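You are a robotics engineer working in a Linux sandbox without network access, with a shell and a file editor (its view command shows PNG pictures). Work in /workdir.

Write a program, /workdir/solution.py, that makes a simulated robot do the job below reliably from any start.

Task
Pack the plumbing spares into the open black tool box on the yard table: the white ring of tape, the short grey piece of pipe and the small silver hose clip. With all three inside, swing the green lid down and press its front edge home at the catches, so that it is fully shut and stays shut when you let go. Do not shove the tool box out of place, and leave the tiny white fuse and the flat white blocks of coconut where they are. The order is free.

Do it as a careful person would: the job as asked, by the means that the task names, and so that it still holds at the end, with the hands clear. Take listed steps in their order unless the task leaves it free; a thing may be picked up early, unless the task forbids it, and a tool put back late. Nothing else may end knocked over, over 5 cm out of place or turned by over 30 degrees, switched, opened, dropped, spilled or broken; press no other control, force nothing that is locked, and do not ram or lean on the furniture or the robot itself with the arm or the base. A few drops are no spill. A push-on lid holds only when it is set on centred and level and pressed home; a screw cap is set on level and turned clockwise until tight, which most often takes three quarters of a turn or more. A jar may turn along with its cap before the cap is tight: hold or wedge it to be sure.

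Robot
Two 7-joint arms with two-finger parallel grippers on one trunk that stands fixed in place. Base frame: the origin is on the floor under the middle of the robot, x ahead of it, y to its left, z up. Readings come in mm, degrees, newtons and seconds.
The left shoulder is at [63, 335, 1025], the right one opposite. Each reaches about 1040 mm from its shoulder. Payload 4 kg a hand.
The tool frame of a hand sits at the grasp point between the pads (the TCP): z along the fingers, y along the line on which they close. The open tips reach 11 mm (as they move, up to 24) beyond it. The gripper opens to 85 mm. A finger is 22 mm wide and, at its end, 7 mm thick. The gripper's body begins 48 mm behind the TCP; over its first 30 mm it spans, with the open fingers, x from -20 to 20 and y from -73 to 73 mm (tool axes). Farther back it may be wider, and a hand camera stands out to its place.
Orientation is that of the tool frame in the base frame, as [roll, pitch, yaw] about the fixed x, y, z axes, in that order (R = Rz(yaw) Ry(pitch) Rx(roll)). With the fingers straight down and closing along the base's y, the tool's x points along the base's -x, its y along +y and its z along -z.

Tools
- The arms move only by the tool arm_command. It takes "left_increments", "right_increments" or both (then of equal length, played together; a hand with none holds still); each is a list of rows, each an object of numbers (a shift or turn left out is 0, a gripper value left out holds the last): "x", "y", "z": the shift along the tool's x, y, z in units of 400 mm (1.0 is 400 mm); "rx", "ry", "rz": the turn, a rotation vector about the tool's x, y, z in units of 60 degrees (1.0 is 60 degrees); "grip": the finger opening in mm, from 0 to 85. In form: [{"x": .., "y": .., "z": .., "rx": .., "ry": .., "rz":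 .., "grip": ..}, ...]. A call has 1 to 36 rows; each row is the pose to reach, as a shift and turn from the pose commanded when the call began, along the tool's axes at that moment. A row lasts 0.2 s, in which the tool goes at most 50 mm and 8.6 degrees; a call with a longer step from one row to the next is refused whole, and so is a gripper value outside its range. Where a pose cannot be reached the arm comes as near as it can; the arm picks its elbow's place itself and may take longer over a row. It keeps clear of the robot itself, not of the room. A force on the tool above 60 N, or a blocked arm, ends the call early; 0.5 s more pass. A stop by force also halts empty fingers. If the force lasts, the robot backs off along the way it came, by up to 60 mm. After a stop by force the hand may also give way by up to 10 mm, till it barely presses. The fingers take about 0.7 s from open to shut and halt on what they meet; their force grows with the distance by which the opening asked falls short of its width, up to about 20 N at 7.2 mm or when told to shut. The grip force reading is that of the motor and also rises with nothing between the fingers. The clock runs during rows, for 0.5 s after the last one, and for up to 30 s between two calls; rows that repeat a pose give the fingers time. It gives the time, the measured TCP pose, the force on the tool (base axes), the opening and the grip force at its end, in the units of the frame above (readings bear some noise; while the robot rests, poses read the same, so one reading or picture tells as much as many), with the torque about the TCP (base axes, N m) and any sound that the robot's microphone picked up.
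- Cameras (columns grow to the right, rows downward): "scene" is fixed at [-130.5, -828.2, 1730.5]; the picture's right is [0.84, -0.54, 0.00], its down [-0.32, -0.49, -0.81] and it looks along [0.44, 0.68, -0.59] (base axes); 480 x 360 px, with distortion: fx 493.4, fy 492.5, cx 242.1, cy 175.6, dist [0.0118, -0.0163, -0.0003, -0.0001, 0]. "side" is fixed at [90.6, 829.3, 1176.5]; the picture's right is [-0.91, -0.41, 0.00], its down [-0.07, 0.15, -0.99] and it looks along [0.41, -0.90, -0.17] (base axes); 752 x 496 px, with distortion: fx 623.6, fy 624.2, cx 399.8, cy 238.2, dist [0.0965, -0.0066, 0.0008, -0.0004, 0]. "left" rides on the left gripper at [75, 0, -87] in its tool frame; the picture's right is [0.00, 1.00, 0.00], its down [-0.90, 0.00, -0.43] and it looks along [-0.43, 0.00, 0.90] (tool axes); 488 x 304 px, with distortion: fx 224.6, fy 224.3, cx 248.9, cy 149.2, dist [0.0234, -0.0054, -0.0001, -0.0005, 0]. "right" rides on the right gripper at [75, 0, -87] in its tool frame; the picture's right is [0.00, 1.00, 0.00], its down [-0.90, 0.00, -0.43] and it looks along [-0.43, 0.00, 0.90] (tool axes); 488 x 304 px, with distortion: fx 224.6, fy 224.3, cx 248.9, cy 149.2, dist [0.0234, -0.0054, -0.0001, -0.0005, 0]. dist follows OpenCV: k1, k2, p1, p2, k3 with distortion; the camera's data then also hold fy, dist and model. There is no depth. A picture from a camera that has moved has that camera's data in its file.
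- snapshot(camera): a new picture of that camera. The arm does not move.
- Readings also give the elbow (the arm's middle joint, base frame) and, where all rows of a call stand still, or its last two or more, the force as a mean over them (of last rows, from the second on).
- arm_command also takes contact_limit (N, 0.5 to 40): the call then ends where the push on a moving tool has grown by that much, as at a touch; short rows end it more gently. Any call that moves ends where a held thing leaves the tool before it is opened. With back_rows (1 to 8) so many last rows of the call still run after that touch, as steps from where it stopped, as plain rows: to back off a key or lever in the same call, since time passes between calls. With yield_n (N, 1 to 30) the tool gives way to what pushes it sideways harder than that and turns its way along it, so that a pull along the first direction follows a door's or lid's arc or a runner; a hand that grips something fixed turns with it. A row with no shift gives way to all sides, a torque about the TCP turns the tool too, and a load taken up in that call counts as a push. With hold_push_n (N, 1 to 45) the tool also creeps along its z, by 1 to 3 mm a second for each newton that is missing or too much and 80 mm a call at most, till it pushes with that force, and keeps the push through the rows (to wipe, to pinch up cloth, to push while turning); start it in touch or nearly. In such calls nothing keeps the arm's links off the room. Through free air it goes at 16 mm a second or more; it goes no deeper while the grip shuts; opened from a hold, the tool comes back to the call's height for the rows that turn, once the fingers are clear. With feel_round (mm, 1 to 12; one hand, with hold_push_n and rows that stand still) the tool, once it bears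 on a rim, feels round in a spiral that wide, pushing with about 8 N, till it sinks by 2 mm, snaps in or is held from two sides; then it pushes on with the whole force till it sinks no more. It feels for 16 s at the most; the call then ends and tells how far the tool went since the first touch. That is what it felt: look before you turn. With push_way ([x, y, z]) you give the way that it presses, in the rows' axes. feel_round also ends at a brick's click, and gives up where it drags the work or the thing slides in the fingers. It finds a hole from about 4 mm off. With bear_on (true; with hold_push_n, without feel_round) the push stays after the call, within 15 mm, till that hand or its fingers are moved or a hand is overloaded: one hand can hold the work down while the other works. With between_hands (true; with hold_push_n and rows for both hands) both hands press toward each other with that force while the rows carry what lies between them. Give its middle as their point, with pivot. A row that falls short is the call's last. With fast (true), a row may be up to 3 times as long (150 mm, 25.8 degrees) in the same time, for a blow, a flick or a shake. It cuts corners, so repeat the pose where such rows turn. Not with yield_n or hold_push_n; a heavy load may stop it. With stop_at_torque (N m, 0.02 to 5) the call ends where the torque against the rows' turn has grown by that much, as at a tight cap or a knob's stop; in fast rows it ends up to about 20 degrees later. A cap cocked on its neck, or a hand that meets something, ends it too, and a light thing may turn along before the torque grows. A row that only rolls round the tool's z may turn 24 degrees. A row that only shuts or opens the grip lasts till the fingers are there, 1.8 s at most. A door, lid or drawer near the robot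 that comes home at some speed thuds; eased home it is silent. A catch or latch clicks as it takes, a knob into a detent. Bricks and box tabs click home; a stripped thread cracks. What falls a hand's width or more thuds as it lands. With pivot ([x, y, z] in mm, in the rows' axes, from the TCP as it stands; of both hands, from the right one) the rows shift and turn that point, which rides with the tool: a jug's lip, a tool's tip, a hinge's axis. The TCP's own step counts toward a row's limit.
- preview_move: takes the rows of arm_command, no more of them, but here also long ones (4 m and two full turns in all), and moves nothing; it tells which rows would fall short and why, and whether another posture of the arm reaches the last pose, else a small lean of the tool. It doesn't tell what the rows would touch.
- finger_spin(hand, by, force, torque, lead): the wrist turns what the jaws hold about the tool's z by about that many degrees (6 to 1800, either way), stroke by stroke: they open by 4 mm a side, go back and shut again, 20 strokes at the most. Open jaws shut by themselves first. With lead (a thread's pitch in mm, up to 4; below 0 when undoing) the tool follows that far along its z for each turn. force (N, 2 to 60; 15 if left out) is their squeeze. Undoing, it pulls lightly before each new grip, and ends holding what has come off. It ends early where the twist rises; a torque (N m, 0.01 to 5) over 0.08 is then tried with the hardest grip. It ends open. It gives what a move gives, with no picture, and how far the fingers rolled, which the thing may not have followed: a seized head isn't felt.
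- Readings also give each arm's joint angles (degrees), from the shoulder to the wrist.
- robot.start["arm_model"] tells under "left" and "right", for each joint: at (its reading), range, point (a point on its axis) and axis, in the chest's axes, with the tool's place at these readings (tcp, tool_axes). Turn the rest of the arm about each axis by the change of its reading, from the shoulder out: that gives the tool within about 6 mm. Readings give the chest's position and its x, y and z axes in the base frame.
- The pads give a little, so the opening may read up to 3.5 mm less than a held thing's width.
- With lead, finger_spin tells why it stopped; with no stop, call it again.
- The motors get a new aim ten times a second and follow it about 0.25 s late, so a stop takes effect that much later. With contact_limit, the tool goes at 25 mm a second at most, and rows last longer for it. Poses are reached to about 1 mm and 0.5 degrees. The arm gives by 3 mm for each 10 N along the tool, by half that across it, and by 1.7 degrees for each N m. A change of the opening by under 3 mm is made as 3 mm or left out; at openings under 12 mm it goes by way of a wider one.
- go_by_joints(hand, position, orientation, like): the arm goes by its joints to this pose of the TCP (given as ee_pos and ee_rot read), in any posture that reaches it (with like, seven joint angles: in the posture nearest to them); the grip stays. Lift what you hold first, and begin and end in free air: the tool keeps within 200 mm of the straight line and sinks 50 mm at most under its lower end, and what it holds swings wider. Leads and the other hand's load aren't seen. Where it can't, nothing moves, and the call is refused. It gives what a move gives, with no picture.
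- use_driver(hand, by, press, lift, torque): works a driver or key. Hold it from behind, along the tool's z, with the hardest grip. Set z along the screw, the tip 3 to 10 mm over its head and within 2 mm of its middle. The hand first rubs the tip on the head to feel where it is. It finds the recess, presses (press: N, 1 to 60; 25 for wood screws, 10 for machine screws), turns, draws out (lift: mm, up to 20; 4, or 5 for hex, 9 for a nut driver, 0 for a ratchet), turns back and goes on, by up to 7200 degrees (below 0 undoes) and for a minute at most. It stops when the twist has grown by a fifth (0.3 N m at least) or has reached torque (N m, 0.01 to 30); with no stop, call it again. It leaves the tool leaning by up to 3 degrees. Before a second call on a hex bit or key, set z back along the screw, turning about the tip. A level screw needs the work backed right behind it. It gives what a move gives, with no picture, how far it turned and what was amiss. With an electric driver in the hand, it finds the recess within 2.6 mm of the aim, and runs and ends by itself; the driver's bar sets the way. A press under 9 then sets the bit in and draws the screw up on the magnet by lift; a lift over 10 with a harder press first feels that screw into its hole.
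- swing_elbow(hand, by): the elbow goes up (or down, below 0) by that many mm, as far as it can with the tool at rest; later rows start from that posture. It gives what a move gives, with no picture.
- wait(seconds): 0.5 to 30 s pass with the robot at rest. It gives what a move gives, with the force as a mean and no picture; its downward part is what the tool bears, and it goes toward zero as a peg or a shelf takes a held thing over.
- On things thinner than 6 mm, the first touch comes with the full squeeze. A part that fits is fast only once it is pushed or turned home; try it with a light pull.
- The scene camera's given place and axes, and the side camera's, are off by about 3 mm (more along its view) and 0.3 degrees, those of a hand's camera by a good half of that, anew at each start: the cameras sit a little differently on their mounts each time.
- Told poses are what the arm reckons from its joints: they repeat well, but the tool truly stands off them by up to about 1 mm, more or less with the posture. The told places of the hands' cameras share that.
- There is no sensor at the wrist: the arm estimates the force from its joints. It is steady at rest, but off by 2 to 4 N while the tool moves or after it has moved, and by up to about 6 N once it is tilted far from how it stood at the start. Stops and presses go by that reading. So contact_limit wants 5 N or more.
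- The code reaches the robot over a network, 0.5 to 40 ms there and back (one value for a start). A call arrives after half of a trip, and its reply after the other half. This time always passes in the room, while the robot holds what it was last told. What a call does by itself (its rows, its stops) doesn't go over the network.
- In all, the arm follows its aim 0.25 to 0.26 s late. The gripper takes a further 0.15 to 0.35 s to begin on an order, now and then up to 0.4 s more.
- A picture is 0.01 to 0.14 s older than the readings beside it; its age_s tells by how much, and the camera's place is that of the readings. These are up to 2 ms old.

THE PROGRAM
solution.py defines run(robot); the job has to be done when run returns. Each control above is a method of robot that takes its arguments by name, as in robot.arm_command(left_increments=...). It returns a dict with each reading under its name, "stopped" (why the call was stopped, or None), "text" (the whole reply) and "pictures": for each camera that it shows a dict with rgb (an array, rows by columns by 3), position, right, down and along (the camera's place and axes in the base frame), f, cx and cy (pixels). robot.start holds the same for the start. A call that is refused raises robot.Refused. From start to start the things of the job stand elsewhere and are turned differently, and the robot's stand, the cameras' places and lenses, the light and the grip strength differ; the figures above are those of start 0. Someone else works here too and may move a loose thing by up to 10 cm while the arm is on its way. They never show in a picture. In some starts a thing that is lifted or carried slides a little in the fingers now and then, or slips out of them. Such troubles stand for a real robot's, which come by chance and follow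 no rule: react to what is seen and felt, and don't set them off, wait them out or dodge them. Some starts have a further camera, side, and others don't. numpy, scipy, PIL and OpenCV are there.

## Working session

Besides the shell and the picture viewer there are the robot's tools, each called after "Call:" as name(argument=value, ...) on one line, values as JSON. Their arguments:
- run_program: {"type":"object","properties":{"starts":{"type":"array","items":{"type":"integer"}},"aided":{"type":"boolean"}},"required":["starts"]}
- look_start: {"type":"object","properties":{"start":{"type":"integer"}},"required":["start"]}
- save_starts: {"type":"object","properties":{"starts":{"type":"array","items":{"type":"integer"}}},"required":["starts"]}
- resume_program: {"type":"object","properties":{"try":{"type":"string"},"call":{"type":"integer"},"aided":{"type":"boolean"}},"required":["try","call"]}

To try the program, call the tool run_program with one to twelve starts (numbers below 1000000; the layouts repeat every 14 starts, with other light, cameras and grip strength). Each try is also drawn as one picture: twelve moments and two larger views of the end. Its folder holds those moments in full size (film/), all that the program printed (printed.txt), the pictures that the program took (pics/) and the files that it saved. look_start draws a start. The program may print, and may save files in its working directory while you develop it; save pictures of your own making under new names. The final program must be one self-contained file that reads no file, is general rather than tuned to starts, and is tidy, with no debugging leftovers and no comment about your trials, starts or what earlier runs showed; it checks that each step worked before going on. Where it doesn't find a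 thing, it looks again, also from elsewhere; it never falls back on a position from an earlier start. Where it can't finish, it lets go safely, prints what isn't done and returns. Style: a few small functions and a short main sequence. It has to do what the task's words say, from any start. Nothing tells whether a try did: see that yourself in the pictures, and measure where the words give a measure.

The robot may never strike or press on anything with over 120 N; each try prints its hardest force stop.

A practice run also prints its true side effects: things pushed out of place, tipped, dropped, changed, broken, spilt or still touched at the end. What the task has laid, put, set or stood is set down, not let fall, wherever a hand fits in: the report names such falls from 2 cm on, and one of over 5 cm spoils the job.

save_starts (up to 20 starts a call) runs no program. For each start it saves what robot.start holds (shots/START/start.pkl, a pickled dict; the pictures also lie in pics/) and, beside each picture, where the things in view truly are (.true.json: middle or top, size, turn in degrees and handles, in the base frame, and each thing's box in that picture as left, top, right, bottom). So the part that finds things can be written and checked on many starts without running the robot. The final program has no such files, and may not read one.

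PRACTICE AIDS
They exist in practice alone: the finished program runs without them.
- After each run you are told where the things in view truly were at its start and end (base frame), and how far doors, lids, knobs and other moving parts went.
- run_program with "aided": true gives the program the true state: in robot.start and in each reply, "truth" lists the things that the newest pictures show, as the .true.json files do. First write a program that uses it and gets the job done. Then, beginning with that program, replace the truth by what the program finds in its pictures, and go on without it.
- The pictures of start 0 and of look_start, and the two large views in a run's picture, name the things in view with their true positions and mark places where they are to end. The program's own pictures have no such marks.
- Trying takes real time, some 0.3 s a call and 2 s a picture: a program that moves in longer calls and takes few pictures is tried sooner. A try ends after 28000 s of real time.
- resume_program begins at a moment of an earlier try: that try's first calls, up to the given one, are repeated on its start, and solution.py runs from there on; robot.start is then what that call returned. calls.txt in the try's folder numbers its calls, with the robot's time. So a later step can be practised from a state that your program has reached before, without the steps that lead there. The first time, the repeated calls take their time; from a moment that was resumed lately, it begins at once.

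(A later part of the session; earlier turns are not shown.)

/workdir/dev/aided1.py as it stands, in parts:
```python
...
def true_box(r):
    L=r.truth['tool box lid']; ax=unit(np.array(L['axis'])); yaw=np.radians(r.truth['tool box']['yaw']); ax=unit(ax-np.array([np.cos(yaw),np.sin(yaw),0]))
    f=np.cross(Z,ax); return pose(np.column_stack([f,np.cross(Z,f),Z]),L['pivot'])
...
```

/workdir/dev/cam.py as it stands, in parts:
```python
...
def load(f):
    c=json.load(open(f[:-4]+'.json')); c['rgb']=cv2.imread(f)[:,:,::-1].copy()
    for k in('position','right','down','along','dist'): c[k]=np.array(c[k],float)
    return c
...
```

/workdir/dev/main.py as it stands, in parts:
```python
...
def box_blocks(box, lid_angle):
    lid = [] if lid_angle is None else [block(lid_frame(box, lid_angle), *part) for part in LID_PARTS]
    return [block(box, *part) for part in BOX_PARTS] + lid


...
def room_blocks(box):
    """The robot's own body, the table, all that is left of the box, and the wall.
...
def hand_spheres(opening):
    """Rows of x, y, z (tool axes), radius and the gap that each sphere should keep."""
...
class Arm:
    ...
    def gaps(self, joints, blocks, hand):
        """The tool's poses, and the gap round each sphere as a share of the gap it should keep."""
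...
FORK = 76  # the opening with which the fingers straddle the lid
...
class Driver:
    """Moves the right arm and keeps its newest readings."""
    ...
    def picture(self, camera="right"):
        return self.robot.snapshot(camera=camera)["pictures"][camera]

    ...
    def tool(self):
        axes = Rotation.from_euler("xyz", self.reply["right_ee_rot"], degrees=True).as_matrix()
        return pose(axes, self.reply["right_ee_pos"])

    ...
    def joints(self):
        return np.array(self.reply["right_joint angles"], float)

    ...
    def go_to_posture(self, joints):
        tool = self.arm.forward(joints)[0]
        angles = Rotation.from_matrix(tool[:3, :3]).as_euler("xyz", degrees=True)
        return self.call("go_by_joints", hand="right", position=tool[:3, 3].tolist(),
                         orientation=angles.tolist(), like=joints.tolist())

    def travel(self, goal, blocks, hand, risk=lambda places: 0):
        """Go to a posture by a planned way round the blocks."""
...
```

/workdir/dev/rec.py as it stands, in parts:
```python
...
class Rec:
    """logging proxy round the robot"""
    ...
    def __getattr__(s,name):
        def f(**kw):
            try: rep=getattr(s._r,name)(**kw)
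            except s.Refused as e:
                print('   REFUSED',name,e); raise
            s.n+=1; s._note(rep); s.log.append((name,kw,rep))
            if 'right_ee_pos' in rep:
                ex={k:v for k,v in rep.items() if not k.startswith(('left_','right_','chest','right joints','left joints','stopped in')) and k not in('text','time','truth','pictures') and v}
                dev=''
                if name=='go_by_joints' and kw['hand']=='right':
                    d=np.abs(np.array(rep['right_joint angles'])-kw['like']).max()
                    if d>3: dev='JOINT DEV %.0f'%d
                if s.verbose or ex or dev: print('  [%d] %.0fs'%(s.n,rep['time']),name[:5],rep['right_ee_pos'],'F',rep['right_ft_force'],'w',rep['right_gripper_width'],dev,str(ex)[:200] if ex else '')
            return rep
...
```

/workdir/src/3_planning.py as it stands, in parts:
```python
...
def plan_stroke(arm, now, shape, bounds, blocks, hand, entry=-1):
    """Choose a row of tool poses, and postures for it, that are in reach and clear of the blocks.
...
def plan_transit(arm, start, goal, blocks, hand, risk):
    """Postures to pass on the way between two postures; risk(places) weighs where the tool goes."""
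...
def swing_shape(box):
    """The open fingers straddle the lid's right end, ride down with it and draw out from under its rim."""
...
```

```bash
cd /workdir; grep -v "stopped in row" runs/004_start12/printed.txt | cut -c1-170 | head -24; python3 - <<'E'
import pickle,numpy as np
np.set_printoptions(precision=0,suppress=True,linewidth=200)
L=pickle.load(open('runs/004_start12/log.pkl','rb'))
for n,kw,r in L[-8:]:
    if n=='go_by_joints': print(np.array(kw['like']),np.array(r['right_joint angles']),r['right_ee_pos'],r['right_ee_rot'],r['time'])
L=pickle.load(open('runs/004_start0/log.pkl','rb'))
for n,kw,r in L[-14:]:
    if 'time' in r: print(n,r['right_ee_pos'],r['right_ft_force'],r['stopped'],kw.get('contact_limit'))
E
```

```text
wanted tilt 8.48936426403842 0.3243035717886445
pipe grasp [476.  -3. 720.] 0.30401471908125055
MOVED late {'name': 'pipe socket', 'centre': [477.0, -74.0, 735.0], 'size': [28.0, 28.0, 30.0], 'yaw': -160.0, 'tilt': 0, 'foot_top_z': [720.0, 750.0]}
pipe grasp [477. -74. 720.] 0.138986281793153
touch err 0.10812720783746954
held 27.2
place 0.40153095621781887 [723.   35.9 751.5]
floor err 1.3637755980234942
now {'name': 'pipe socket', 'centre': [725.0, 36.0, 739.0], 'size': [28.0, 28.0, 30.0], 'yaw': -163.0, 'tilt': 0, 'foot_top_z': [724.0, 754.0]}
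tape grasp [357. 164. 720.] 0.2207636444550157
touch err 0.11090444250203291
held 48.0
place 0.5196605210233516 [705.6  96.6 751.4]
  [69] 80s go_by [672.4, 91.3, 925.2] F [-0.4, -0.1, 0.3] w 47.2 JOINT DEV 5 
floor err 0.07206590722159945
now {'name': 'tape roll', 'centre': [704.0, 97.0, 730.0], 'size': [48.0, 48.0, 12.0], 'yaw': -23.0, 'tilt': 0, 'foot_top_z': [724.0, 736.0]}
hose clip grasp [468. 130. 720.] 0.44504054915526853
touch err 0.015333459207226952
held 24.4
place 0.5661439448159524 [669.9  -6.  751.3]
floor err 1.4895215546431473
now {'name': 'hose clip', 'centre': [670.0, -4.0, 728.0], 'size': [28.0, 21.0, 9.0], 'yaw': -42.0, 'tilt': 0, 'foot_top_z': [724.0, 733.0]}
swing 0.9900649255218672
  [108] 135s go_by [755.5, -102.2, 950.3] F [-0.3, -0.5, 2.3] w 76.4 JOINT DEV 4 
[  9.  71. -56.  15.  35.  96.  77.] [  9.  71. -53.  14.  32.  96.  78.] [725.7, -64.5, 937.7] [178.7, -18.2, 101.5] 133.6
[ -5.  79. -79.  14.  31.  93.  73.] [ -4.  78. -74.  14.  26.  93.  74.] [755.5, -102.2, 950.3] [-172.1, -44.9, 83.8] 135.2
[-19.  98. -99.  30.  13.  72.  75.] [-19.  97. -96.  29.  10.  72.  75.] [799.2, -113.8, 953.1] [-96.7, -72.0, -0.7] 137.1
go_by_joints [708.0, -237.1, 925.8] [-0.4, -0.9, 0.0] None None
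go_by_joints [678.0, -221.9, 932.3] [1.4, -1.1, -0.1] None None
go_by_joints [707.6, -207.8, 946.7] [0.2, -0.2, 0.0] None None
go_by_joints [752.9, -89.2, 999.8] [-0.7, -0.9, 0.9] None None
arm_command [753.4, -88.4, 949.6] [0.2, -0.3, 0.7] None None
arm_command [753.4, -89.1, 927.2] [0.2, 0.4, 1.5] stopped in row 20 (right hand): the force on the tool changed by as much as was asked; the commanded pose now lies on the row's line, as far along as the tool got 5
arm_command [753.3, -89.1, 927.0] [-1.5, -0.4, 9.4] None 10
arm_command [753.4, -89.2, 926.9] [-4.1, -1.9, 16.6] None 15
arm_command [753.3, -89.4, 984.3] [0.0, 0.5, -0.3] None None
```

View /workdir/runs/004_start0/film.png

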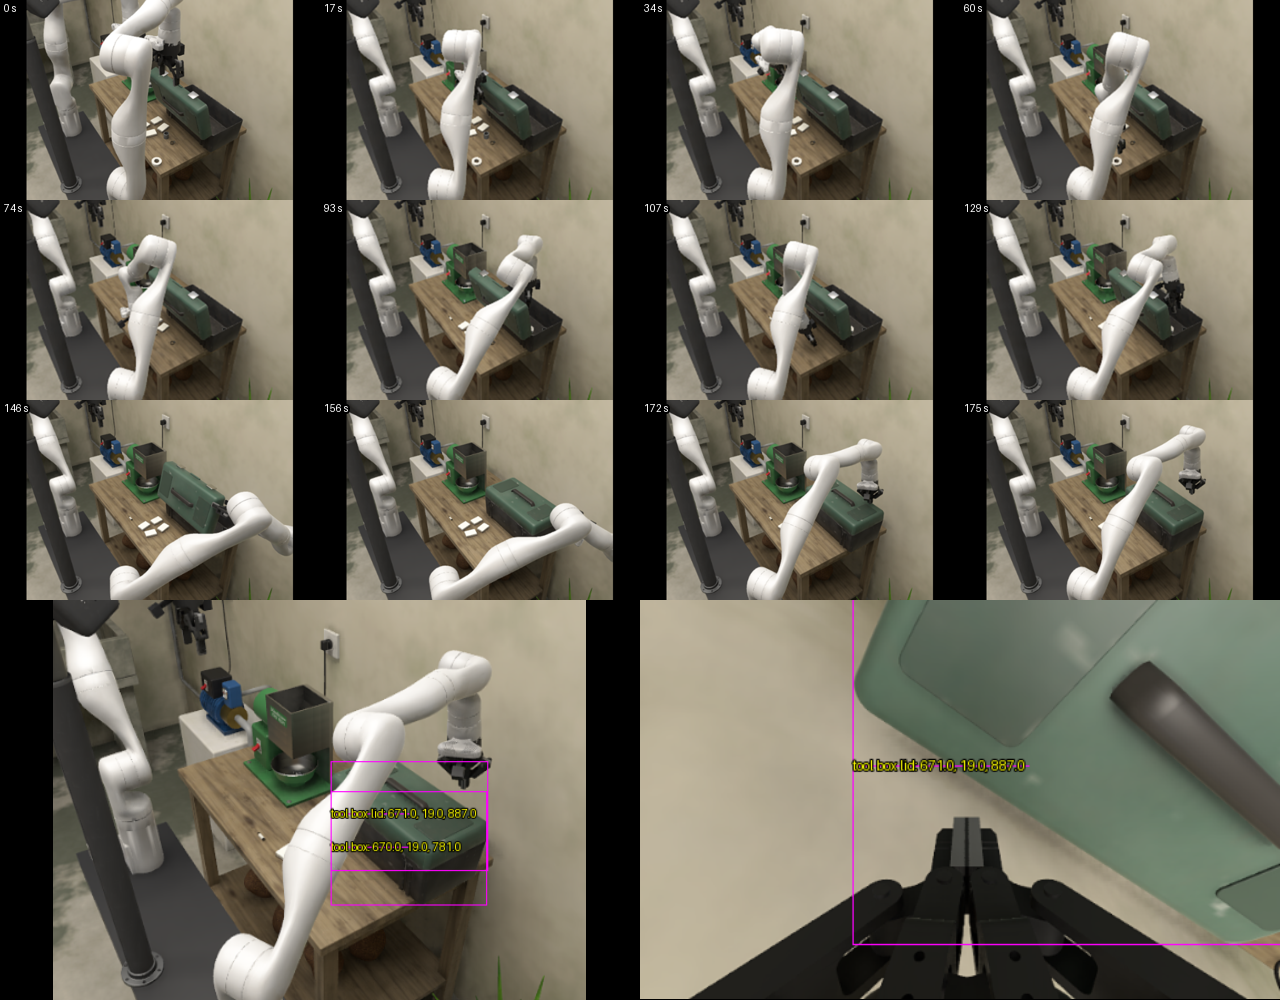

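```bash
cd /workdir; tail -4 runs/004_start12/calls.txt; sed -i "s/print('   REFUSED',name,e); raise/print('   REFUSED',name,e,{k:np.round(v).tolist() for k,v in kw.items() if k in('position','orientation','like')}); raise/" dev/rec.py
cat > solution.py <<'E'
import sys; sys.path.insert(0,'/workdir/dev')
from aided1 import *
def run(robot):
    r=Rec(robot,verbose=False); print(list(robot.start))
    import pickle
    s0=pickle.load(open('/workdir/shots/12/start.pkl','rb'))
    r.start=dict(robot.start,arm_model=s0['arm_model']); d=Driver(r); arm=d.arm; d.picture('scene'); box=true_box(r)
    B=room_blocks(box)+box_blocks(box,105);B0=room_blocks(box)+box_blocks(box,None); H=hand_spheres(FORK)
    q0=d.joints
    for k in range(4):
        w=plan_stroke(arm,d.joints,*swing_shape(box),B0,H,0); print('swing',w.cost,w.poses[0][:3,3],w.joints[0])
        for node in plan_transit(arm,d.joints,w.joints[0],B,H,lambda p:0):
            start=d.joints
            for sh in(.5,1):
                q=start+(node-start)*sh; t0=d.reply['time']
                try: d.go_to_posture(q); print('ok',d.tool[:3,3],d.joints,'%.1fs'%(d.reply['time']-t0),'gap',arm.gaps(q,B,H)[1].min())
                except Trouble as e: print('    gap',arm.gaps(q,B,H)[1].min())
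        try: d.travel(q0,B,H)
        except Trouble as e: print(e)
E
```

```text
106 130.9 s arm_command
107 133.6 s go_by_joints
108 135.2 s go_by_joints
109 137.1 s go_by_joints
```

Call:
resume_program(try="runs/004_start12", call=109, aided=true)

```text
start 12: the program ran to its end; ended at 192 s after 49 calls; force stops 0; side effects: none; picture: runs/005_start12/film.png
truly, at the start (base frame, mm): tape roll middle [357.0, 164.0, 726.0], turned 40.0 degrees; tool box middle [684.0, 143.0, 781.0], turned -90.0 degrees; pipe socket middle [476.0, -3.0, 735.0], turned -156.0 degrees; hose clip middle [468.0, 130.0, 724.0], turned -52.0 degrees; tool box lid middle [859.0, 142.0, 937.0], turned to 105.0 degrees (shut 0.0, open 105.0); grating roller middle [605.0, 500.0, 905.0], turned to 0.0 degrees (shut 0.0, open 360.0); coconut piece middle [400.0, 238.0, 728.0], turned 167.0 degrees; coconut piece middle [400.0, 308.0, 728.0], turned -167.0 degrees
truly, at the end (base frame, mm): tape roll middle [704.0, 97.0, 730.0], turned -23.0 degrees; tool box middle [684.0, 143.0, 781.0], turned -90.0 degrees; pipe socket middle [725.0, 36.0, 739.0], turned -163.0 degrees; hose clip middle [670.0, -4.0, 728.0], turned -42.0 degrees; tool box lid middle [859.0, 142.0, 937.0], turned to 105.0 degrees (shut 0.0, open 105.0); grating roller middle [605.0, 500.0, 905.0], turned to 0.0 degrees (shut 0.0, open 360.0)
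truly, parts that move: tool box lid turns from 0 (shut) to 105 (open) degrees: 105 at the start, 105 to 105 on the way, 105 at the end; grating roller turns from 0 (shut) to 360 (open) degrees: 0 at the start, 0 to 0 on the way, 0 at the end
284446
ok [ 810.4 -109.3  952.4] [-23.1 102.1 -98.1  41.4   6.4  58.2  79.1] 0.9s gap 2.294797723943537
ok [ 813.  -112.1  953. ] [-24.6 103.3 -98.7  45.    5.9  54.1  79.6] 0.9s gap 2.2294706864790483
  [19] 158s go_by [815.2, -116.6, 956.0] F [-0.9, -0.6, 1.2] w 76.4 JOINT DEV 4 
ok [ 815.2 -116.6  956. ] [-25.8 104.7 -99.7  47.9   5.2  50.8  80.7] 0.9s gap 2.136678522283381
ok [ 816.7 -118.1  956.5] [ -26.7  105.9 -100.4   50.6    4.7   47.5   81.4] 0.9s gap 2.0734343095259233
  [21] 160s go_by [818.2, -121.0, 960.5] F [1.3, -0.6, 2.4] w 76.4 JOINT DEV 5 
ok [ 818.2 -121.   960.5] [ -27.9  107.5 -101.6   54.3    4.2   43.    82.9] 1.1s gap 1.9726701216264204
swing 0.543856782746565 [ 818.  -120.8  961.6] [ -28.2  106.4 -101.5   55.     7.1   42.3   80.4]
ok [ 804.3 -112.6  952.5] [-20.2  98.1 -94.8  32.8   7.3  68.1  76.5] 2.4s gap 2.496858770197088
ok [ 808.7 -112.8  951.9] [-21.4  98.9 -95.1  36.    7.   64.2  76.9] 1.0s gap 2.43651684847745
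ok [ 811.  -112.9  951.1] [-22.6 100.  -95.8  39.1   6.4  60.7  77.8] 0.9s gap 2.378310116854581
ok [ 814.2 -114.5  952.2] [-23.6 101.  -96.5  41.6   5.9  57.6  78.7] 0.9s gap 2.3136666037819604
ok [ 814.9 -114.   952.6] [-24.8 102.2 -97.2  45.    5.4  53.8  79.7] 0.9s gap 2.253816084428267
ok [ 815.1 -114.3  953.8] [-26.  103.3 -97.7  48.3   4.9  50.1  80.1] 0.9s gap 2.1743542064319956
ok [ 816.8 -117.1  956.7] [-27.2 104.4 -98.5  51.5   4.5  46.4  81. ] 0.9s gap 2.126448544588956
  [33] 174s go_by [817.5, -120.0, 961.6] F [1.5, -0.9, 2.2] w 76.4 JOINT DEV 3 
ok [ 817.5 -120.   961.6] [-28.4 105.5 -99.4  55.    4.   42.2  81.9] 1.0s gap 2.04622407393022
swing 0.5640342078479248 [ 818.8 -121.3  962.8] [ -28.   105.5 -101.5   53.8    8.7   43.6   79. ]
ok [ 801.9 -111.8  952.8] [-19.8  97.7 -93.9  31.8   6.4  69.5  76.7] 2.4s gap 2.49873872236772
ok [ 803.4 -111.5  953.7] [-21.3  98.7 -94.5  35.6   5.9  65.6  77.7] 0.9s gap 2.437069632790305
ok [ 805.9 -112.   954.7] [-22.6  99.4 -94.9  38.9   5.5  61.9  78.2] 0.9s gap 2.392987684770064
ok [ 809.2 -112.1  955.8] [-23.6 100.4 -95.7  41.7   5.1  58.4  79.4] 0.9s gap 2.3364077481356533
ok [ 809.7 -112.1  955. ] [-24.9 101.5 -96.2  45.1   4.6  54.7  79.9] 1.0s gap 2.2687183726917612
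ok [ 809.2 -114.3  956.4] [-26.1 103.1 -98.5  48.3   6.7  51.5  79.4] 0.9s gap 2.1904244856400923
ok [ 814.2 -116.8  958.8] [-27.  103.8 -99.   50.7   6.4  47.9  80. ] 0.9s gap 2.146481600674716
ok [ 818.1 -121.1  963.3] [-28.1 104.7 -99.6  53.7   5.9  43.8  80.3] 0.9s gap 2.08536772294478
```

```bash
cd /workdir; head -14 runs/005_start12/printed.txt | cut -c1-200; grep -c REFUSED runs/005_start12/printed.txt
```

```text
['stopped', 'text', 'time', 'left_ee_pos', 'left_ee_rot', 'left_ft_force', 'left_moment', 'left_gripper_width', 'left_grip_force', 'left_joint angles', 'left_elbow', 'right_ee_pos', 'right_ee_rot', 'r
swing 0.5527772632169372 [ 818.5 -120.9  964. ] [ -28.3  103.7 -101.    54.4   12.3   43.1   75.6]
ok [ 804.  -114.1  952.8] [-19.6  98.  -96.4  31.3   9.6  69.7  75.6] 2.4s gap 2.499776666814631
ok [ 808.3 -114.9  952.9] [-21.4  98.6 -96.4  35.8   9.4  64.7  75.5] 0.9s gap 2.4442162947221235
ok [ 811.3 -114.   951.9] [-22.5  99.2 -96.4  38.7   9.3  61.2  75.6] 0.9s gap 2.3939153497869317
ok [ 814.6 -115.5  952.3] [-23.6  99.9 -96.8  41.4   9.   57.9  76.1] 0.9s gap 2.34194599498402
ok [ 815.5 -114.8  953.9] [-24.9 100.6 -97.1  44.9   8.8  54.   76.3] 0.9s gap 2.295847459272905
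  [7] 144s go_by [816.6, -117.0, 958.0] F [0.5, 0.5, 2.4] w 76.4 JOINT DEV 3 
ok [ 816.6 -117.   958. ] [-26.2 101.2 -97.5  48.1   8.6  50.4  76.7] 0.9s gap 2.238038496537642
ok [ 817.4 -119.2  959.9] [-27.4 101.7 -97.6  51.2   8.5  46.8  76.9] 0.9s gap 2.1944011341441763
  [9] 146s go_by [818.3, -120.6, 964.0] F [1.9, 0.6, 1.5] w 76.4 JOINT DEV 4 
ok [ 818.3 -120.6  964. ] [-28.5 102.7 -98.5  54.5   8.3  42.8  78. ] 1.0s gap 2.1343584927645596
swing 0.5404361310255092 [ 818.3 -121.1  960.3] [ -27.4  108.8 -105.2   54.1    9.6   43.4   80.1]
ok [ 803.6 -111.8  953. ] [-19.7  98.3 -95.9  31.9   8.3  69.1  76.2] 2.5s gap 2.49608022516424
0
```

```bash
cd /workdir; cat src/1_geometry.py src/2_models.py
```

```text
"""Pack the tape, the pipe and the hose clip into the tool box, then shut its lid.

The right arm does the work. The box is found by fitting its shape to the pictures, the
spares by matching their outlines on the table. Every move is planned against a model of
the arm and of what was seen. Units: mm, degrees, newtons; poses are 4 x 4 matrices.
"""
from collections import namedtuple

import cv2
import numpy as np
from scipy.spatial.transform import Rotation

X, Y, Z = np.eye(3)
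RNG = np.random.default_rng(0)


class Trouble(Exception):
    """A step did not work."""


# ---------------------------------------------------------------- geometry

def vector(*parts):
    return np.stack(np.broadcast_arrays(*parts), -1).astype(float)


def unit(v):
    return v / np.linalg.norm(v, axis=-1, keepdims=True)


def pose(axes, place):
    axes, place = np.asarray(axes), np.asarray(place)
    out = np.zeros(np.broadcast_shapes(axes.shape[:-2], place.shape[:-1]) + (4, 4))
    out[..., :3, :3], out[..., :3, 3], out[..., 3, 3] = axes, place, 1
    return out


def shift(x, y, z):
    return pose(np.eye(3), vector(x, y, z))


def turn(axis, degrees):
    angle = np.radians(degrees)[..., None, None]
    cross = np.cross(np.eye(3), axis)
    return pose(np.eye(3) + np.sin(angle) * cross + (1 - np.cos(angle)) * (cross @ cross), np.zeros(3))


def carried(frame, points):
    """Points given in a frame, in the axes that the frame itself is given in."""
    return points @ np.swapaxes(frame[..., :3, :3], -1, -2) + frame[..., None, :3, 3]


def block(frame, low, high):
    low, high = np.array(low, float), np.array(high, float)
    return np.linalg.inv(frame @ shift(*(low + high) / 2)).astype(np.float32), np.float32((high - low) / 2)


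def distance(blocks, points):
    """Signed distance from each point to the nearest block."""
    flat = np.float32(points.reshape(-1, 3).T)
    nearest = np.full(flat.shape[1], 1e4, np.float32)
    for inverse, half in blocks:
        out = np.abs(inverse[:3, :3] @ flat + inverse[:3, 3:]) - half[:, None]
        inside = np.minimum(out.max(0), 0)
        nearest = np.minimum(nearest, np.sqrt((np.maximum(out, 0) ** 2).sum(0)) + inside)
    return nearest.reshape(points.shape[:-1])


def evolve(cost, samples, spread, rounds, size=160, keep=12):
    """Improve the best samples by random changes. The cost may correct its samples in place."""
    costs = cost(samples)
    for step in range(rounds):
        best = np.argsort(costs)[:keep]
        young = samples[RNG.choice(best, size)]
        young += RNG.normal(size=young.shape) * spread * RNG.random((size, 1)) * (1 - step / rounds / 1.5)
        costs = np.r_[costs[best], cost(young)]
        samples = np.r_[samples[best], young]
    return samples[np.argmin(costs)], costs.min()


# ---------------------------------------------------------------- the box and the arm

Kind = namedtuple("Kind", "name radius bore height")
TAPE = Kind("tape", 24, 12, 12)
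PIPE = Kind("pipe", 14, 10.5, 30)
CLIP = Kind("hose clip", 10.5, 9.5, 9)

# The box's frame lies in the middle of its hinge: x toward the catches, z up.
BOX_HEIGHT, BOX_FRONT, BOX_END, BOX_FLOOR = 124, 206, 200, -120
LID_DEPTH, LID_OPEN, CATCH = 55, 105, 112
BOX_PARTS = [((1, -200, -124), (14, 200, -1)), ((198, -200, -124), (211, 200, -1)),
             ((6, -200, -124), (206, -190, -1)), ((6, 190, -124), (206, 200, -1)),
             ((6, -200, -124), (206, 200, BOX_FLOOR))]
LID_PARTS = [((4, -201, 47), (208, 201, 56)), ((4, -201, 0), (12, 201, 56)), ((200, -201, 0), (208, 201, 56)),
             ((4, -201, 0), (208, -193, 56)), ((4, 193, 0), (208, 201, 56)),
             ((96, -82, 56), (116, 82, 86)), ((206, -135, -14), (216, 135, 26))]
ROBOT_PARTS = [((-80, -460, 0), (170, 460, 745)), ((10, -380, 0), (110, -280, 1070)),
               ((-80, -40, 0), (30, 40, 2000)), ((-200, -150, 1560), (200, 150, 2000)),
               ((-200, 330, 0), (1200, 900, 2000))]


def lid_frame(box, angle):
    return box @ turn(Y, -np.asarray(angle, float))


def box_blocks(box, lid_angle):
    lid = [] if lid_angle is None else [block(lid_frame(box, lid_angle), *part) for part in LID_PARTS]
    return [block(box, *part) for part in BOX_PARTS] + lid


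def table_height(box):
    return box[2, 3] - BOX_HEIGHT


def room_blocks(box):
    """The robot's own body, the table, all that is left of the box, and the wall.

    The wall is taken to begin right behind the farthest point of the open box."""
    rim = carried(box, vector([0, 0, 212, 212], [-200, 200] * 2, 0))
    lid = carried(lid_frame(box, LID_OPEN), vector(208, [-200, 200], LID_DEPTH + 3))
    wall = max(rim[:, 0].max() + 12, lid[:, 0].max())
    left = carried(box, vector(106, [-200, 200], 0))[:, 1].max() + 40
    parts = ROBOT_PARTS + [((200, -300, 0), (1200, 900, table_height(box))),
                           ((wall, -2000, 0), (2000, 2000, 3000)), ((440, max(left, 280), 0), (1200, 900, 1050))]
    return [block(np.eye(4), *part) for part in parts]


def tip_reach(opening):
    """How far the fingertips stand beyond the TCP."""
    return 11 + 57 * (np.sqrt(1 - (0.643 - (85 - opening) / 114) ** 2) - 0.766)


def hand_spheres(opening):
    """Rows of x, y, z (tool axes), radius and the gap that each sphere should keep."""
    half, tip = opening / 2, tip_reach(opening)
    side = [(x, half + 3.5, tip - back, 3.5, 5) for x in (-7.5, 7.5) for back in (3.5, 14, 25)]
    side += [(x, half + 10, tip - 42, 11, 7) for x in (-6, 6)]
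    side += [(0, 22 + 0.35 * opening, -46, 17, 9), (0, 44 + 0.14 * opening, -66, 19, 10),
             (0, 20, -72, 22, 10), (0, 28, -92, 24, 12), (62, 26, -155, 22, 14)]
    middle = [(0, 0, -112, 40, 14), (0, 0, -150, 41, 14), (0, 0, -185, 40, 16), (0, 0, -220, 39, 18),
              (0, 0, -260, 40, 18), (-42, 0, -105, 20, 12), (80, 0, -97, 19, 12), (62, 0, -155, 22, 14)]
    return np.r_[side, np.multiply(side, (1, -1, 1, 1, 1)), middle]


class Arm:
    """Kinematics of one arm, for many postures at once."""

    # Spheres round the links: two joints, how far between them, offset along the second's axis, radius.
    LINKS = np.array([(1, 3, 0.4, 0, 50), (1, 3, 0.6, 0, 50), (1, 3, 0.8, 0, 52), (1, 3, 1, 25, 52),
                      (1, 3, 1, -25, 52), (3, 5, 0.2, 0, 50), (3, 5, 0.35, 0, 46), (3, 5, 0.5, 0, 42),
                      (3, 5, 0.65, 0, 40), (3, 5, 0.82, 0, 42), (3, 5, 1, 18, 42), (3, 5, 1, -18, 42)])

    def __init__(self, start, side):
        model = start["arm_model"][side]
        chest = pose(np.transpose(start["chest axes"]), start["chest position"])
        self.zero = np.array(model["at"])
        self.low, self.high = np.transpose(model["range"])
        self.points = carried(chest, np.array(model["point"]))
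        self.axes = unit(np.array(model["axis"]) @ chest[:3, :3].T)
        self.tool = chest @ pose(np.transpose(model["tool_axes"]), model["tcp"])

    def forward(self, joints):
        """The tool's pose, and a point on and the direction of each joint's axis."""
        frame, points, axes = np.eye(4), [], []
        for i, (point, axis) in enumerate(zip(self.points, self.axes)):
            link = turn(axis, joints[..., i] - self.zero[i])
            link[..., :3, 3] = point - link[..., :3, :3] @ point
            frame = frame @ link
            points.append(frame[..., :3, :3] @ point + frame[..., :3, 3])
            axes.append(frame[..., :3, :3] @ axis)
        return frame @ self.tool, np.stack(points, -2), np.stack(axes, -2)

    def solve(self, joints, goal, steps):
        """Move toward the goal by the least joint motion, as the robot does."""
        for _ in range(steps):
            tool, points, axes = self.forward(joints)
            twist = np.cross(tool[..., :3, :3], goal[..., :3, :3], axis=-2).sum(-1) / 2
            error = np.concatenate([(goal - tool)[..., :3, 3] / 400, twist], -1)
            jac = np.concatenate([np.cross(axes, (tool[..., None, :3, 3] - points) / 400), axes], -1)
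            gram = np.swapaxes(jac, -1, -2) @ jac + 1e-4 * np.eye(6)
            step = np.degrees(jac @ np.linalg.solve(gram, error[..., None]))[..., 0]
            step /= np.maximum(1, np.abs(step).max(-1, keepdims=True) / 30)
            joints = np.clip(joints + step, self.low, self.high)
        return joints

    def follow(self, joints, poses, steps):
        """The postures along rows of poses, beginning near the given ones."""
        track = [self.solve(joints, poses[:, 0], steps)]
        for i in range(1, poses.shape[1]):
            track.append(self.solve(track[-1], poses[:, i], 2))
        return np.stack(track, 1)

    def gaps(self, joints, blocks, hand):
        """The tool's poses, and the gap round each sphere as a share of the gap it should keep."""
        tool, points, axes = self.forward(joints)
        first, second = self.LINKS[:, :2].T.astype(int)
        along, aside = self.LINKS[:, 2:3], self.LINKS[:, 3:4]
        links = points[..., first, :] * (1 - along) + points[..., second, :] * along + axes[..., second, :] * aside
        centres = np.concatenate([carried(tool, hand[:, :3]), links], -2)
        radii, wanted = np.r_[hand[:, 3], self.LINKS[:, 4]], np.r_[hand[:, 4], np.full(len(along), 22)]
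        return tool, (distance(blocks, centres) - radii) / wanted
```

```bash
cd /workdir; cat src/3_planning.py src/5_driver.py
```

```text
# ---------------------------------------------------------------- planning

Stroke = namedtuple("Stroke", "poses joints cost")
SEED_JOINTS = np.array([(-50, 0, -110, 30, -150, -100, -160), (90, 70, 110, 120, 150, 100, 160)])
FINGERS_DOWN = turn(Y, 180.0)
CAMERA = vector(75, 0, -87)  # in the tool's axes
TIP_GAP = 1.5  # between the fingertips and the table, in a grasp
FORK = 76  # the opening with which the fingers straddle the lid
SWING_ANGLES = np.r_[[LID_OPEN] * 3, np.linspace(LID_OPEN, 3, 18), 3, 3]


def crowding(gaps):
    """A cost that rises as the gaps close, and steeply once they are gone."""
    per_pose = (np.maximum(1 - gaps, 0) ** 2 + 20 * np.maximum(-gaps, 0)).sum(-1)
    return per_pose.max(-1) + per_pose.mean(-1)


def plan_stroke(arm, now, shape, bounds, blocks, hand, entry=-1):
    """Choose a row of tool poses, and postures for it, that are in reach and clear of the blocks.

    shape(*values) gives the poses and a cost of its own for values within the bounds.
    The row is entered at the pose `entry`; postures near `now` are preferred there."""
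    low, high = np.transpose(bounds).astype(float)
    count = len(low)

    def judge(samples, steps, part=slice(None)):
        samples[:, :count] = np.clip(samples[:, :count], low, high)
        poses, liking = shape(*samples[:, :count].T[..., None])
        poses = poses[:, part]
        joints = arm.follow(samples[:, count:], poses, steps)
        samples[:, count:] = joints[:, 0]
        tool, gaps = arm.gaps(joints, blocks, hand)
        miss = np.abs((tool - poses)[..., :3, :] * (100, 100, 100, 1)).max((1, 2, 3))
        slack = np.minimum(joints - arm.low, arm.high - joints).min(1)
        jerk = np.abs(np.diff(joints, axis=1, prepend=joints[:, :1])).max((1, 2))
        cost = (crowding(gaps) + np.ravel(liking) + np.maximum(miss - 1, 0) + (np.maximum(jerk - 14, 0) / 6) ** 2
                + (np.maximum(1 - slack / 14, 0) ** 2).sum(-1) * 4 + np.abs(joints[:, entry] - now).sum(-1) / 500)
        return cost, poses, joints, (gaps.min((1, 2)) > -0.1) & (miss < 3) & (slack.min(-1) > 2)

    best = Stroke(None, None, np.inf)
    for attempt in range(10):
        samples = np.c_[RNG.uniform(low, high, (1500, count)), RNG.uniform(*SEED_JOINTS, (1500, 7))]
        samples[::4, count:] = now
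        samples = samples[np.argsort(judge(samples, 16, slice(1))[0])[:300]]
        spread = np.r_[(high - low) / 8, np.full(7, 10)]
        sample, _ = evolve(lambda s: judge(s, 5)[0], samples, spread, 10 + 2 * attempt)
        cost, poses, joints, works = judge(sample[None], 3)
        if works[0] and cost[0] < best.cost:
            best = Stroke(poses[0], joints[0], cost[0])
        if best.cost < 1.2 + 0.5 * attempt:
            break
    if best.poses is None:
        raise Trouble("the hand does not fit or reach there")
    return best


def plan_transit(arm, start, goal, blocks, hand, risk):
    """Postures to pass on the way between two postures; risk(places) weighs where the tool goes."""
    blend = np.linspace(0, 1, 9)[1:, None]

    def judge(samples):
        vias = samples.reshape(len(samples), -1, 7)
        vias[:] = np.clip(vias, arm.low + 5, arm.high - 5)
        nodes = np.concatenate([np.tile(start, (len(vias), 1, 1)), vias, np.tile(goal, (len(vias), 1, 1))], 1)
        legs = np.diff(nodes, axis=1)
        tool, gaps = arm.gaps((nodes[:, :-1, None] + legs[:, :, None] * blend).reshape(len(vias), -1, 7), blocks, hand)
        places = tool[..., :3, 3]
        strides = np.linalg.norm(np.diff(places, axis=1), axis=-1)
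        length = np.linalg.norm(legs, axis=-1).sum(-1) / 200 + strides.sum(-1) / 1000
        return crowding(gaps) + length + risk(places) + np.maximum(strides.max(-1) - 40, 0) / 10, nodes, gaps

    line = np.linspace(start, goal, 5)[1:-1]
    for effort in (1, 2, 4):
        size = 250 * effort
        bends = RNG.normal(size=(size, 1, 7)) * [[0.8], [1], [0.8]] + RNG.normal(size=(size, 3, 7)) * 0.4
        samples = (line + bends * np.linspace(0, 35, size)[:, None, None]).reshape(size, -1)
        best, _ = evolve(lambda s: judge(s)[0], samples, 9, 12 * effort, size=100)
        _, nodes, gaps = judge(best[None])
        if gaps.min() > 0.25:
            return nodes[0, 1:]
    raise Trouble("there is no clear way there")


def leaning(heading, tilt):
    """Fingers down and closing level, then leant so that they point toward the heading."""
    return turn(Z, heading) @ turn(Y, -tilt) @ FINGERS_DOWN


def lifted(frames, rise, lean, heading):
    """The frames raised by `rise`, along a line that leans back from the heading."""
    back = rise * np.tan(np.radians(lean))
    return shift(-back * np.cos(np.radians(heading)), -back * np.sin(np.radians(heading)), rise) @ frames


def on_tips(frames, opening, spot):
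    """The frames placed with the fingertips' low edge over the spot, and down at its height."""
    edge = np.clip(18 * frames[..., 2, 0], -7.5, 7.5)
    rise = np.abs(frames[..., 2, 0]) * (11 - np.abs(edge)) + np.abs(frames[..., 2, 1]) * (opening / 2 + 7)
    return shift(spot[..., 0], spot[..., 1], spot[..., 2] + rise) @ frames @ shift(edge, 0, -tip_reach(opening))


def look_shape(target, reach, blocks):
    """One pose from which the hand's camera looks down on the target, well clear of the fingers."""
    sight = unit(vector(-0.22, 0, 1))

    def shape(heading, tilt, spin, away):
        poses = shift(*target) @ leaning(heading, tilt) @ turn(Z, spin) @ pose(np.eye(3), -CAMERA - away[..., None] * sight)
        ray = poses[..., :3, :3] @ sight
        line = target - ray * away[..., None] * np.linspace(0.15, 0.95, 17)[:, None]
        hidden = np.maximum(1 - distance(blocks, line) / 18, 0).sum(-1, keepdims=True)
        return poses, hidden * 3 + (1 + ray[..., 2]) * 12 + ((away - reach) / 40) ** 2 + ((spin - heading) / 25) ** 2
    return shape, [(-90, 90), (-10, 55), (-120, 120), (reach - 60, reach + 150)]


def grasp_shape(spot, width, wanted_tilt):
    """From a grasp at the table up to a hover over it."""
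    def shape(heading, tilt, lean):
        grasp = on_tips(leaning(heading, tilt), width, spot + TIP_GAP * Z)
        poses = lifted(grasp, np.array([0, 12, 25, 45, 70, 95]), tilt + lean, heading)
        return poses, ((tilt - wanted_tilt) / 25) ** 2 + (lean / 30) ** 2
    return shape, [(-180, 180), (-50, 50), (-15, 15)]


def set_down_shape(box, kind, taken, grasp=None):
    """From the box's floor up to a hover over its rim, with the spare about as upright as in the grasp."""
    def shape(across, along, heading, tilt, spin, lean):
        axes = leaning(heading, tilt) @ turn(Z, spin)
        spot = carried(box, vector(across, along, BOX_FLOOR + TIP_GAP))
        poses = lifted(on_tips(axes, 2 * kind.radius, spot), np.linspace(0, 175, 8), tilt + lean, heading)
        if grasp is None:
            tipped = np.hypot(60 * axes[..., 2, 1], tilt / 2)
        else:
            tipped = np.degrees(np.arccos(np.clip(axes[..., 2, :3] @ grasp[2, :3], -1, 1)))
        near = sum(np.maximum(65 - np.linalg.norm((spot - other)[..., :2], axis=-1), 0) for other in taken)
        return poses, (tipped / 16) ** 2 + (lean / 30) ** 2 + (near / 12) ** 2
    return shape, [(45, 165), (-160, 160), (-120, 120), (0, 55), (-200, 200), (-30, 10)]


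def swing_shape(box):
    """The open fingers straddle the lid's right end, ride down with it and draw out from under its rim."""
    side = -np.sign(box[1, 1])
    lid = lid_frame(box, SWING_ANGLES)
    done = 1 - SWING_ANGLES / LID_OPEN
    coming, leaving = np.zeros((2, len(lid)))
    coming[:3], leaving[-2:] = (80, 50, 25), (25, 60)
    body = hand_spheres(FORK)[hand_spheres(FORK)[:, 2] < -60]
    tips = vector([-11, 11] * 2, np.repeat([-1, 1], 2) * (FORK / 2 + 7), tip_reach(FORK))

    def shape(hold_open, hold_shut, yaw_open, yaw_shut, pitch_open, pitch_shut, flip):
        yaw, pitch = yaw_open + (yaw_shut - yaw_open) * done, pitch_open + (pitch_shut - pitch_open) * done
        forward = np.linalg.inv(lid[:, :3, :3]) @ box[:3, :3] @ (turn(Z, -yaw) @ turn(X, side * pitch))[..., :3, 1:2]
        forward = -side * forward[..., 0]
        across = unit(Z - forward * forward[..., 2:])
        closing = across * np.sign(flip + 1e-9)[..., None]
        axes = np.stack([np.cross(closing, forward), closing, forward], -1)
        sine, cosine = forward[..., 2], across[..., 2]
        bite = (15 - 11 * np.abs(axes[..., 1, 0])) / np.maximum(-side * forward[..., 1], 0.3)
        ahead = bite + LID_DEPTH / 2 * np.abs(sine) - tip_reach(FORK) - coming
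        outer = 5 / cosine + LID_DEPTH / 2 * cosine + (bite + LID_DEPTH * np.abs(sine)) * np.maximum(-sine, 0) / cosine
        hold = hold_open + (hold_shut - hold_open) * np.clip((90 - SWING_ANGLES) / 40, 0, 1)
        middle = vector(hold, side * (BOX_END + leaving), LID_DEPTH / 2)
        local = pose(axes, middle + forward * ahead[..., None] + across * (outer - FORK / 2)[..., None])
        under_rim = box[2, 3] + 1.5 - carried(lid @ local, tips)[..., 2].min(-1)
        play = (FORK - outer - LID_DEPTH / 2 * cosine).min(-1)
        gaps = distance([block(np.eye(4), (0, -201, -10), (216, 201, 60))], carried(local, body[:, :3])) - body[:, 3]
        cost = (crowding(gaps / body[:, 4]) + np.maximum(7 - play, 0) ** 2 / 4
                + (np.maximum(np.abs(sine) - 0.35, 0).max(-1) / 0.06) ** 2)
        return (shift(0, 0, np.maximum(under_rim, 0)) @ lid @ local,
                cost[:, None] + (178 - hold_shut) / 15 + (yaw_shut / 35) ** 2 + (178 - hold_open) / 150)
    return shape, [(85, 178), (130, 178), (-25, 40), (-10, 55), (-15, 30), (10, 22), (-1, 1)]


def press_shape(box, along):
    """From the shut fingers' tips on the lid's front edge up to a hover over it."""
    spot = carried(box, vector(BOX_FRONT - 16, [along], LID_DEPTH + 4))[0]

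    def shape(heading, tilt, spin):
        axes = leaning(heading, tilt) @ turn(Z, spin)
        return lifted(on_tips(axes, 0, spot), np.array([0, 20, 45, 70]), 0, heading), (tilt / 35) ** 2
    return shape, [(-60, 120), (0, 65), (-200, 200)]


# ---------------------------------------------------------------- moving

class Driver:
    """Moves the right arm and keeps its newest readings."""

    def __init__(self, robot):
        self.robot, self.reply, self.sounds = robot, robot.start, ""
        self.arm = Arm(robot.start, "right")

    def call(self, name, **arguments):
        try:
            self.reply = getattr(self.robot, name)(**arguments)
        except self.robot.Refused as refusal:
            raise Trouble(f"a move was refused: {refusal}") from refusal
        self.sounds += str(self.reply.get("heard", ""))
        return self.reply["stopped"]

    def picture(self, camera="right"):
        return self.robot.snapshot(camera=camera)["pictures"][camera]

    @property
    def tool(self):
        axes = Rotation.from_euler("xyz", self.reply["right_ee_rot"], degrees=True).as_matrix()
        return pose(axes, self.reply["right_ee_pos"])

    @property
    def joints(self):
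        return np.array(self.reply["right_joint angles"], float)

    @property
    def width(self):
        return self.reply["right_gripper_width"]

    def grip(self, opening):
        self.call("arm_command", right_increments=[{"grip": float(opening)}])

    def glide(self, poses, stride=25, **options):
        """Move in straight lines through the poses. Returns why it stopped early, if it did."""
        rows, last = [], self.tool
        for goal in poses:
            twist = Rotation.from_matrix(last[:3, :3].T @ goal[:3, :3]).as_rotvec()
            count = int(max(np.linalg.norm((goal - last)[:3, 3]) / stride, np.degrees(np.linalg.norm(twist)) / 6)) + 1
            for share in np.arange(1, count + 1) / count:
                axes = last[:3, :3] @ Rotation.from_rotvec(twist * share).as_matrix()
                rows.append(pose(axes, (last + (goal - last) * share)[:3, 3]))
            last = goal
        for first in range(0, len(rows), 36):
            steps = np.linalg.inv(self.tool) @ rows[first:first + 36]
            values = np.c_[steps[:, :3, 3] / 400, Rotation.from_matrix(steps[:, :3, :3]).as_rotvec(degrees=True) / 60]
            increments = [dict(zip(("x", "y", "z", "rx", "ry", "rz"), row)) for row in values.tolist()]
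            stopped = self.call("arm_command", right_increments=increments, **options)
            if stopped:
                return stopped
        return None

    def go_to_posture(self, joints):
        tool = self.arm.forward(joints)[0]
        angles = Rotation.from_matrix(tool[:3, :3]).as_euler("xyz", degrees=True)
        return self.call("go_by_joints", hand="right", position=tool[:3, 3].tolist(),
                         orientation=angles.tolist(), like=joints.tolist())

    def travel(self, goal, blocks, hand, risk=lambda places: 0):
        """Go to a posture by a planned way round the blocks."""
        for node in plan_transit(self.arm, self.joints, goal, blocks, hand, risk):
            start = self.joints
            count = int(np.abs(node - start).max() / 45) + 1
            for share in np.arange(1, count + 1) / count:
                stopped = self.go_to_posture(start + (node - start) * share)
                if stopped:
                    raise Trouble(f"the arm was stopped on its way: {stopped}")

    def park_left_arm(self):
        self.call("go_by_joints", hand="left", position=[330, 480, 1230], orientation=[180, 0, 180],
                  like=self.reply["left_joint angles"])
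```

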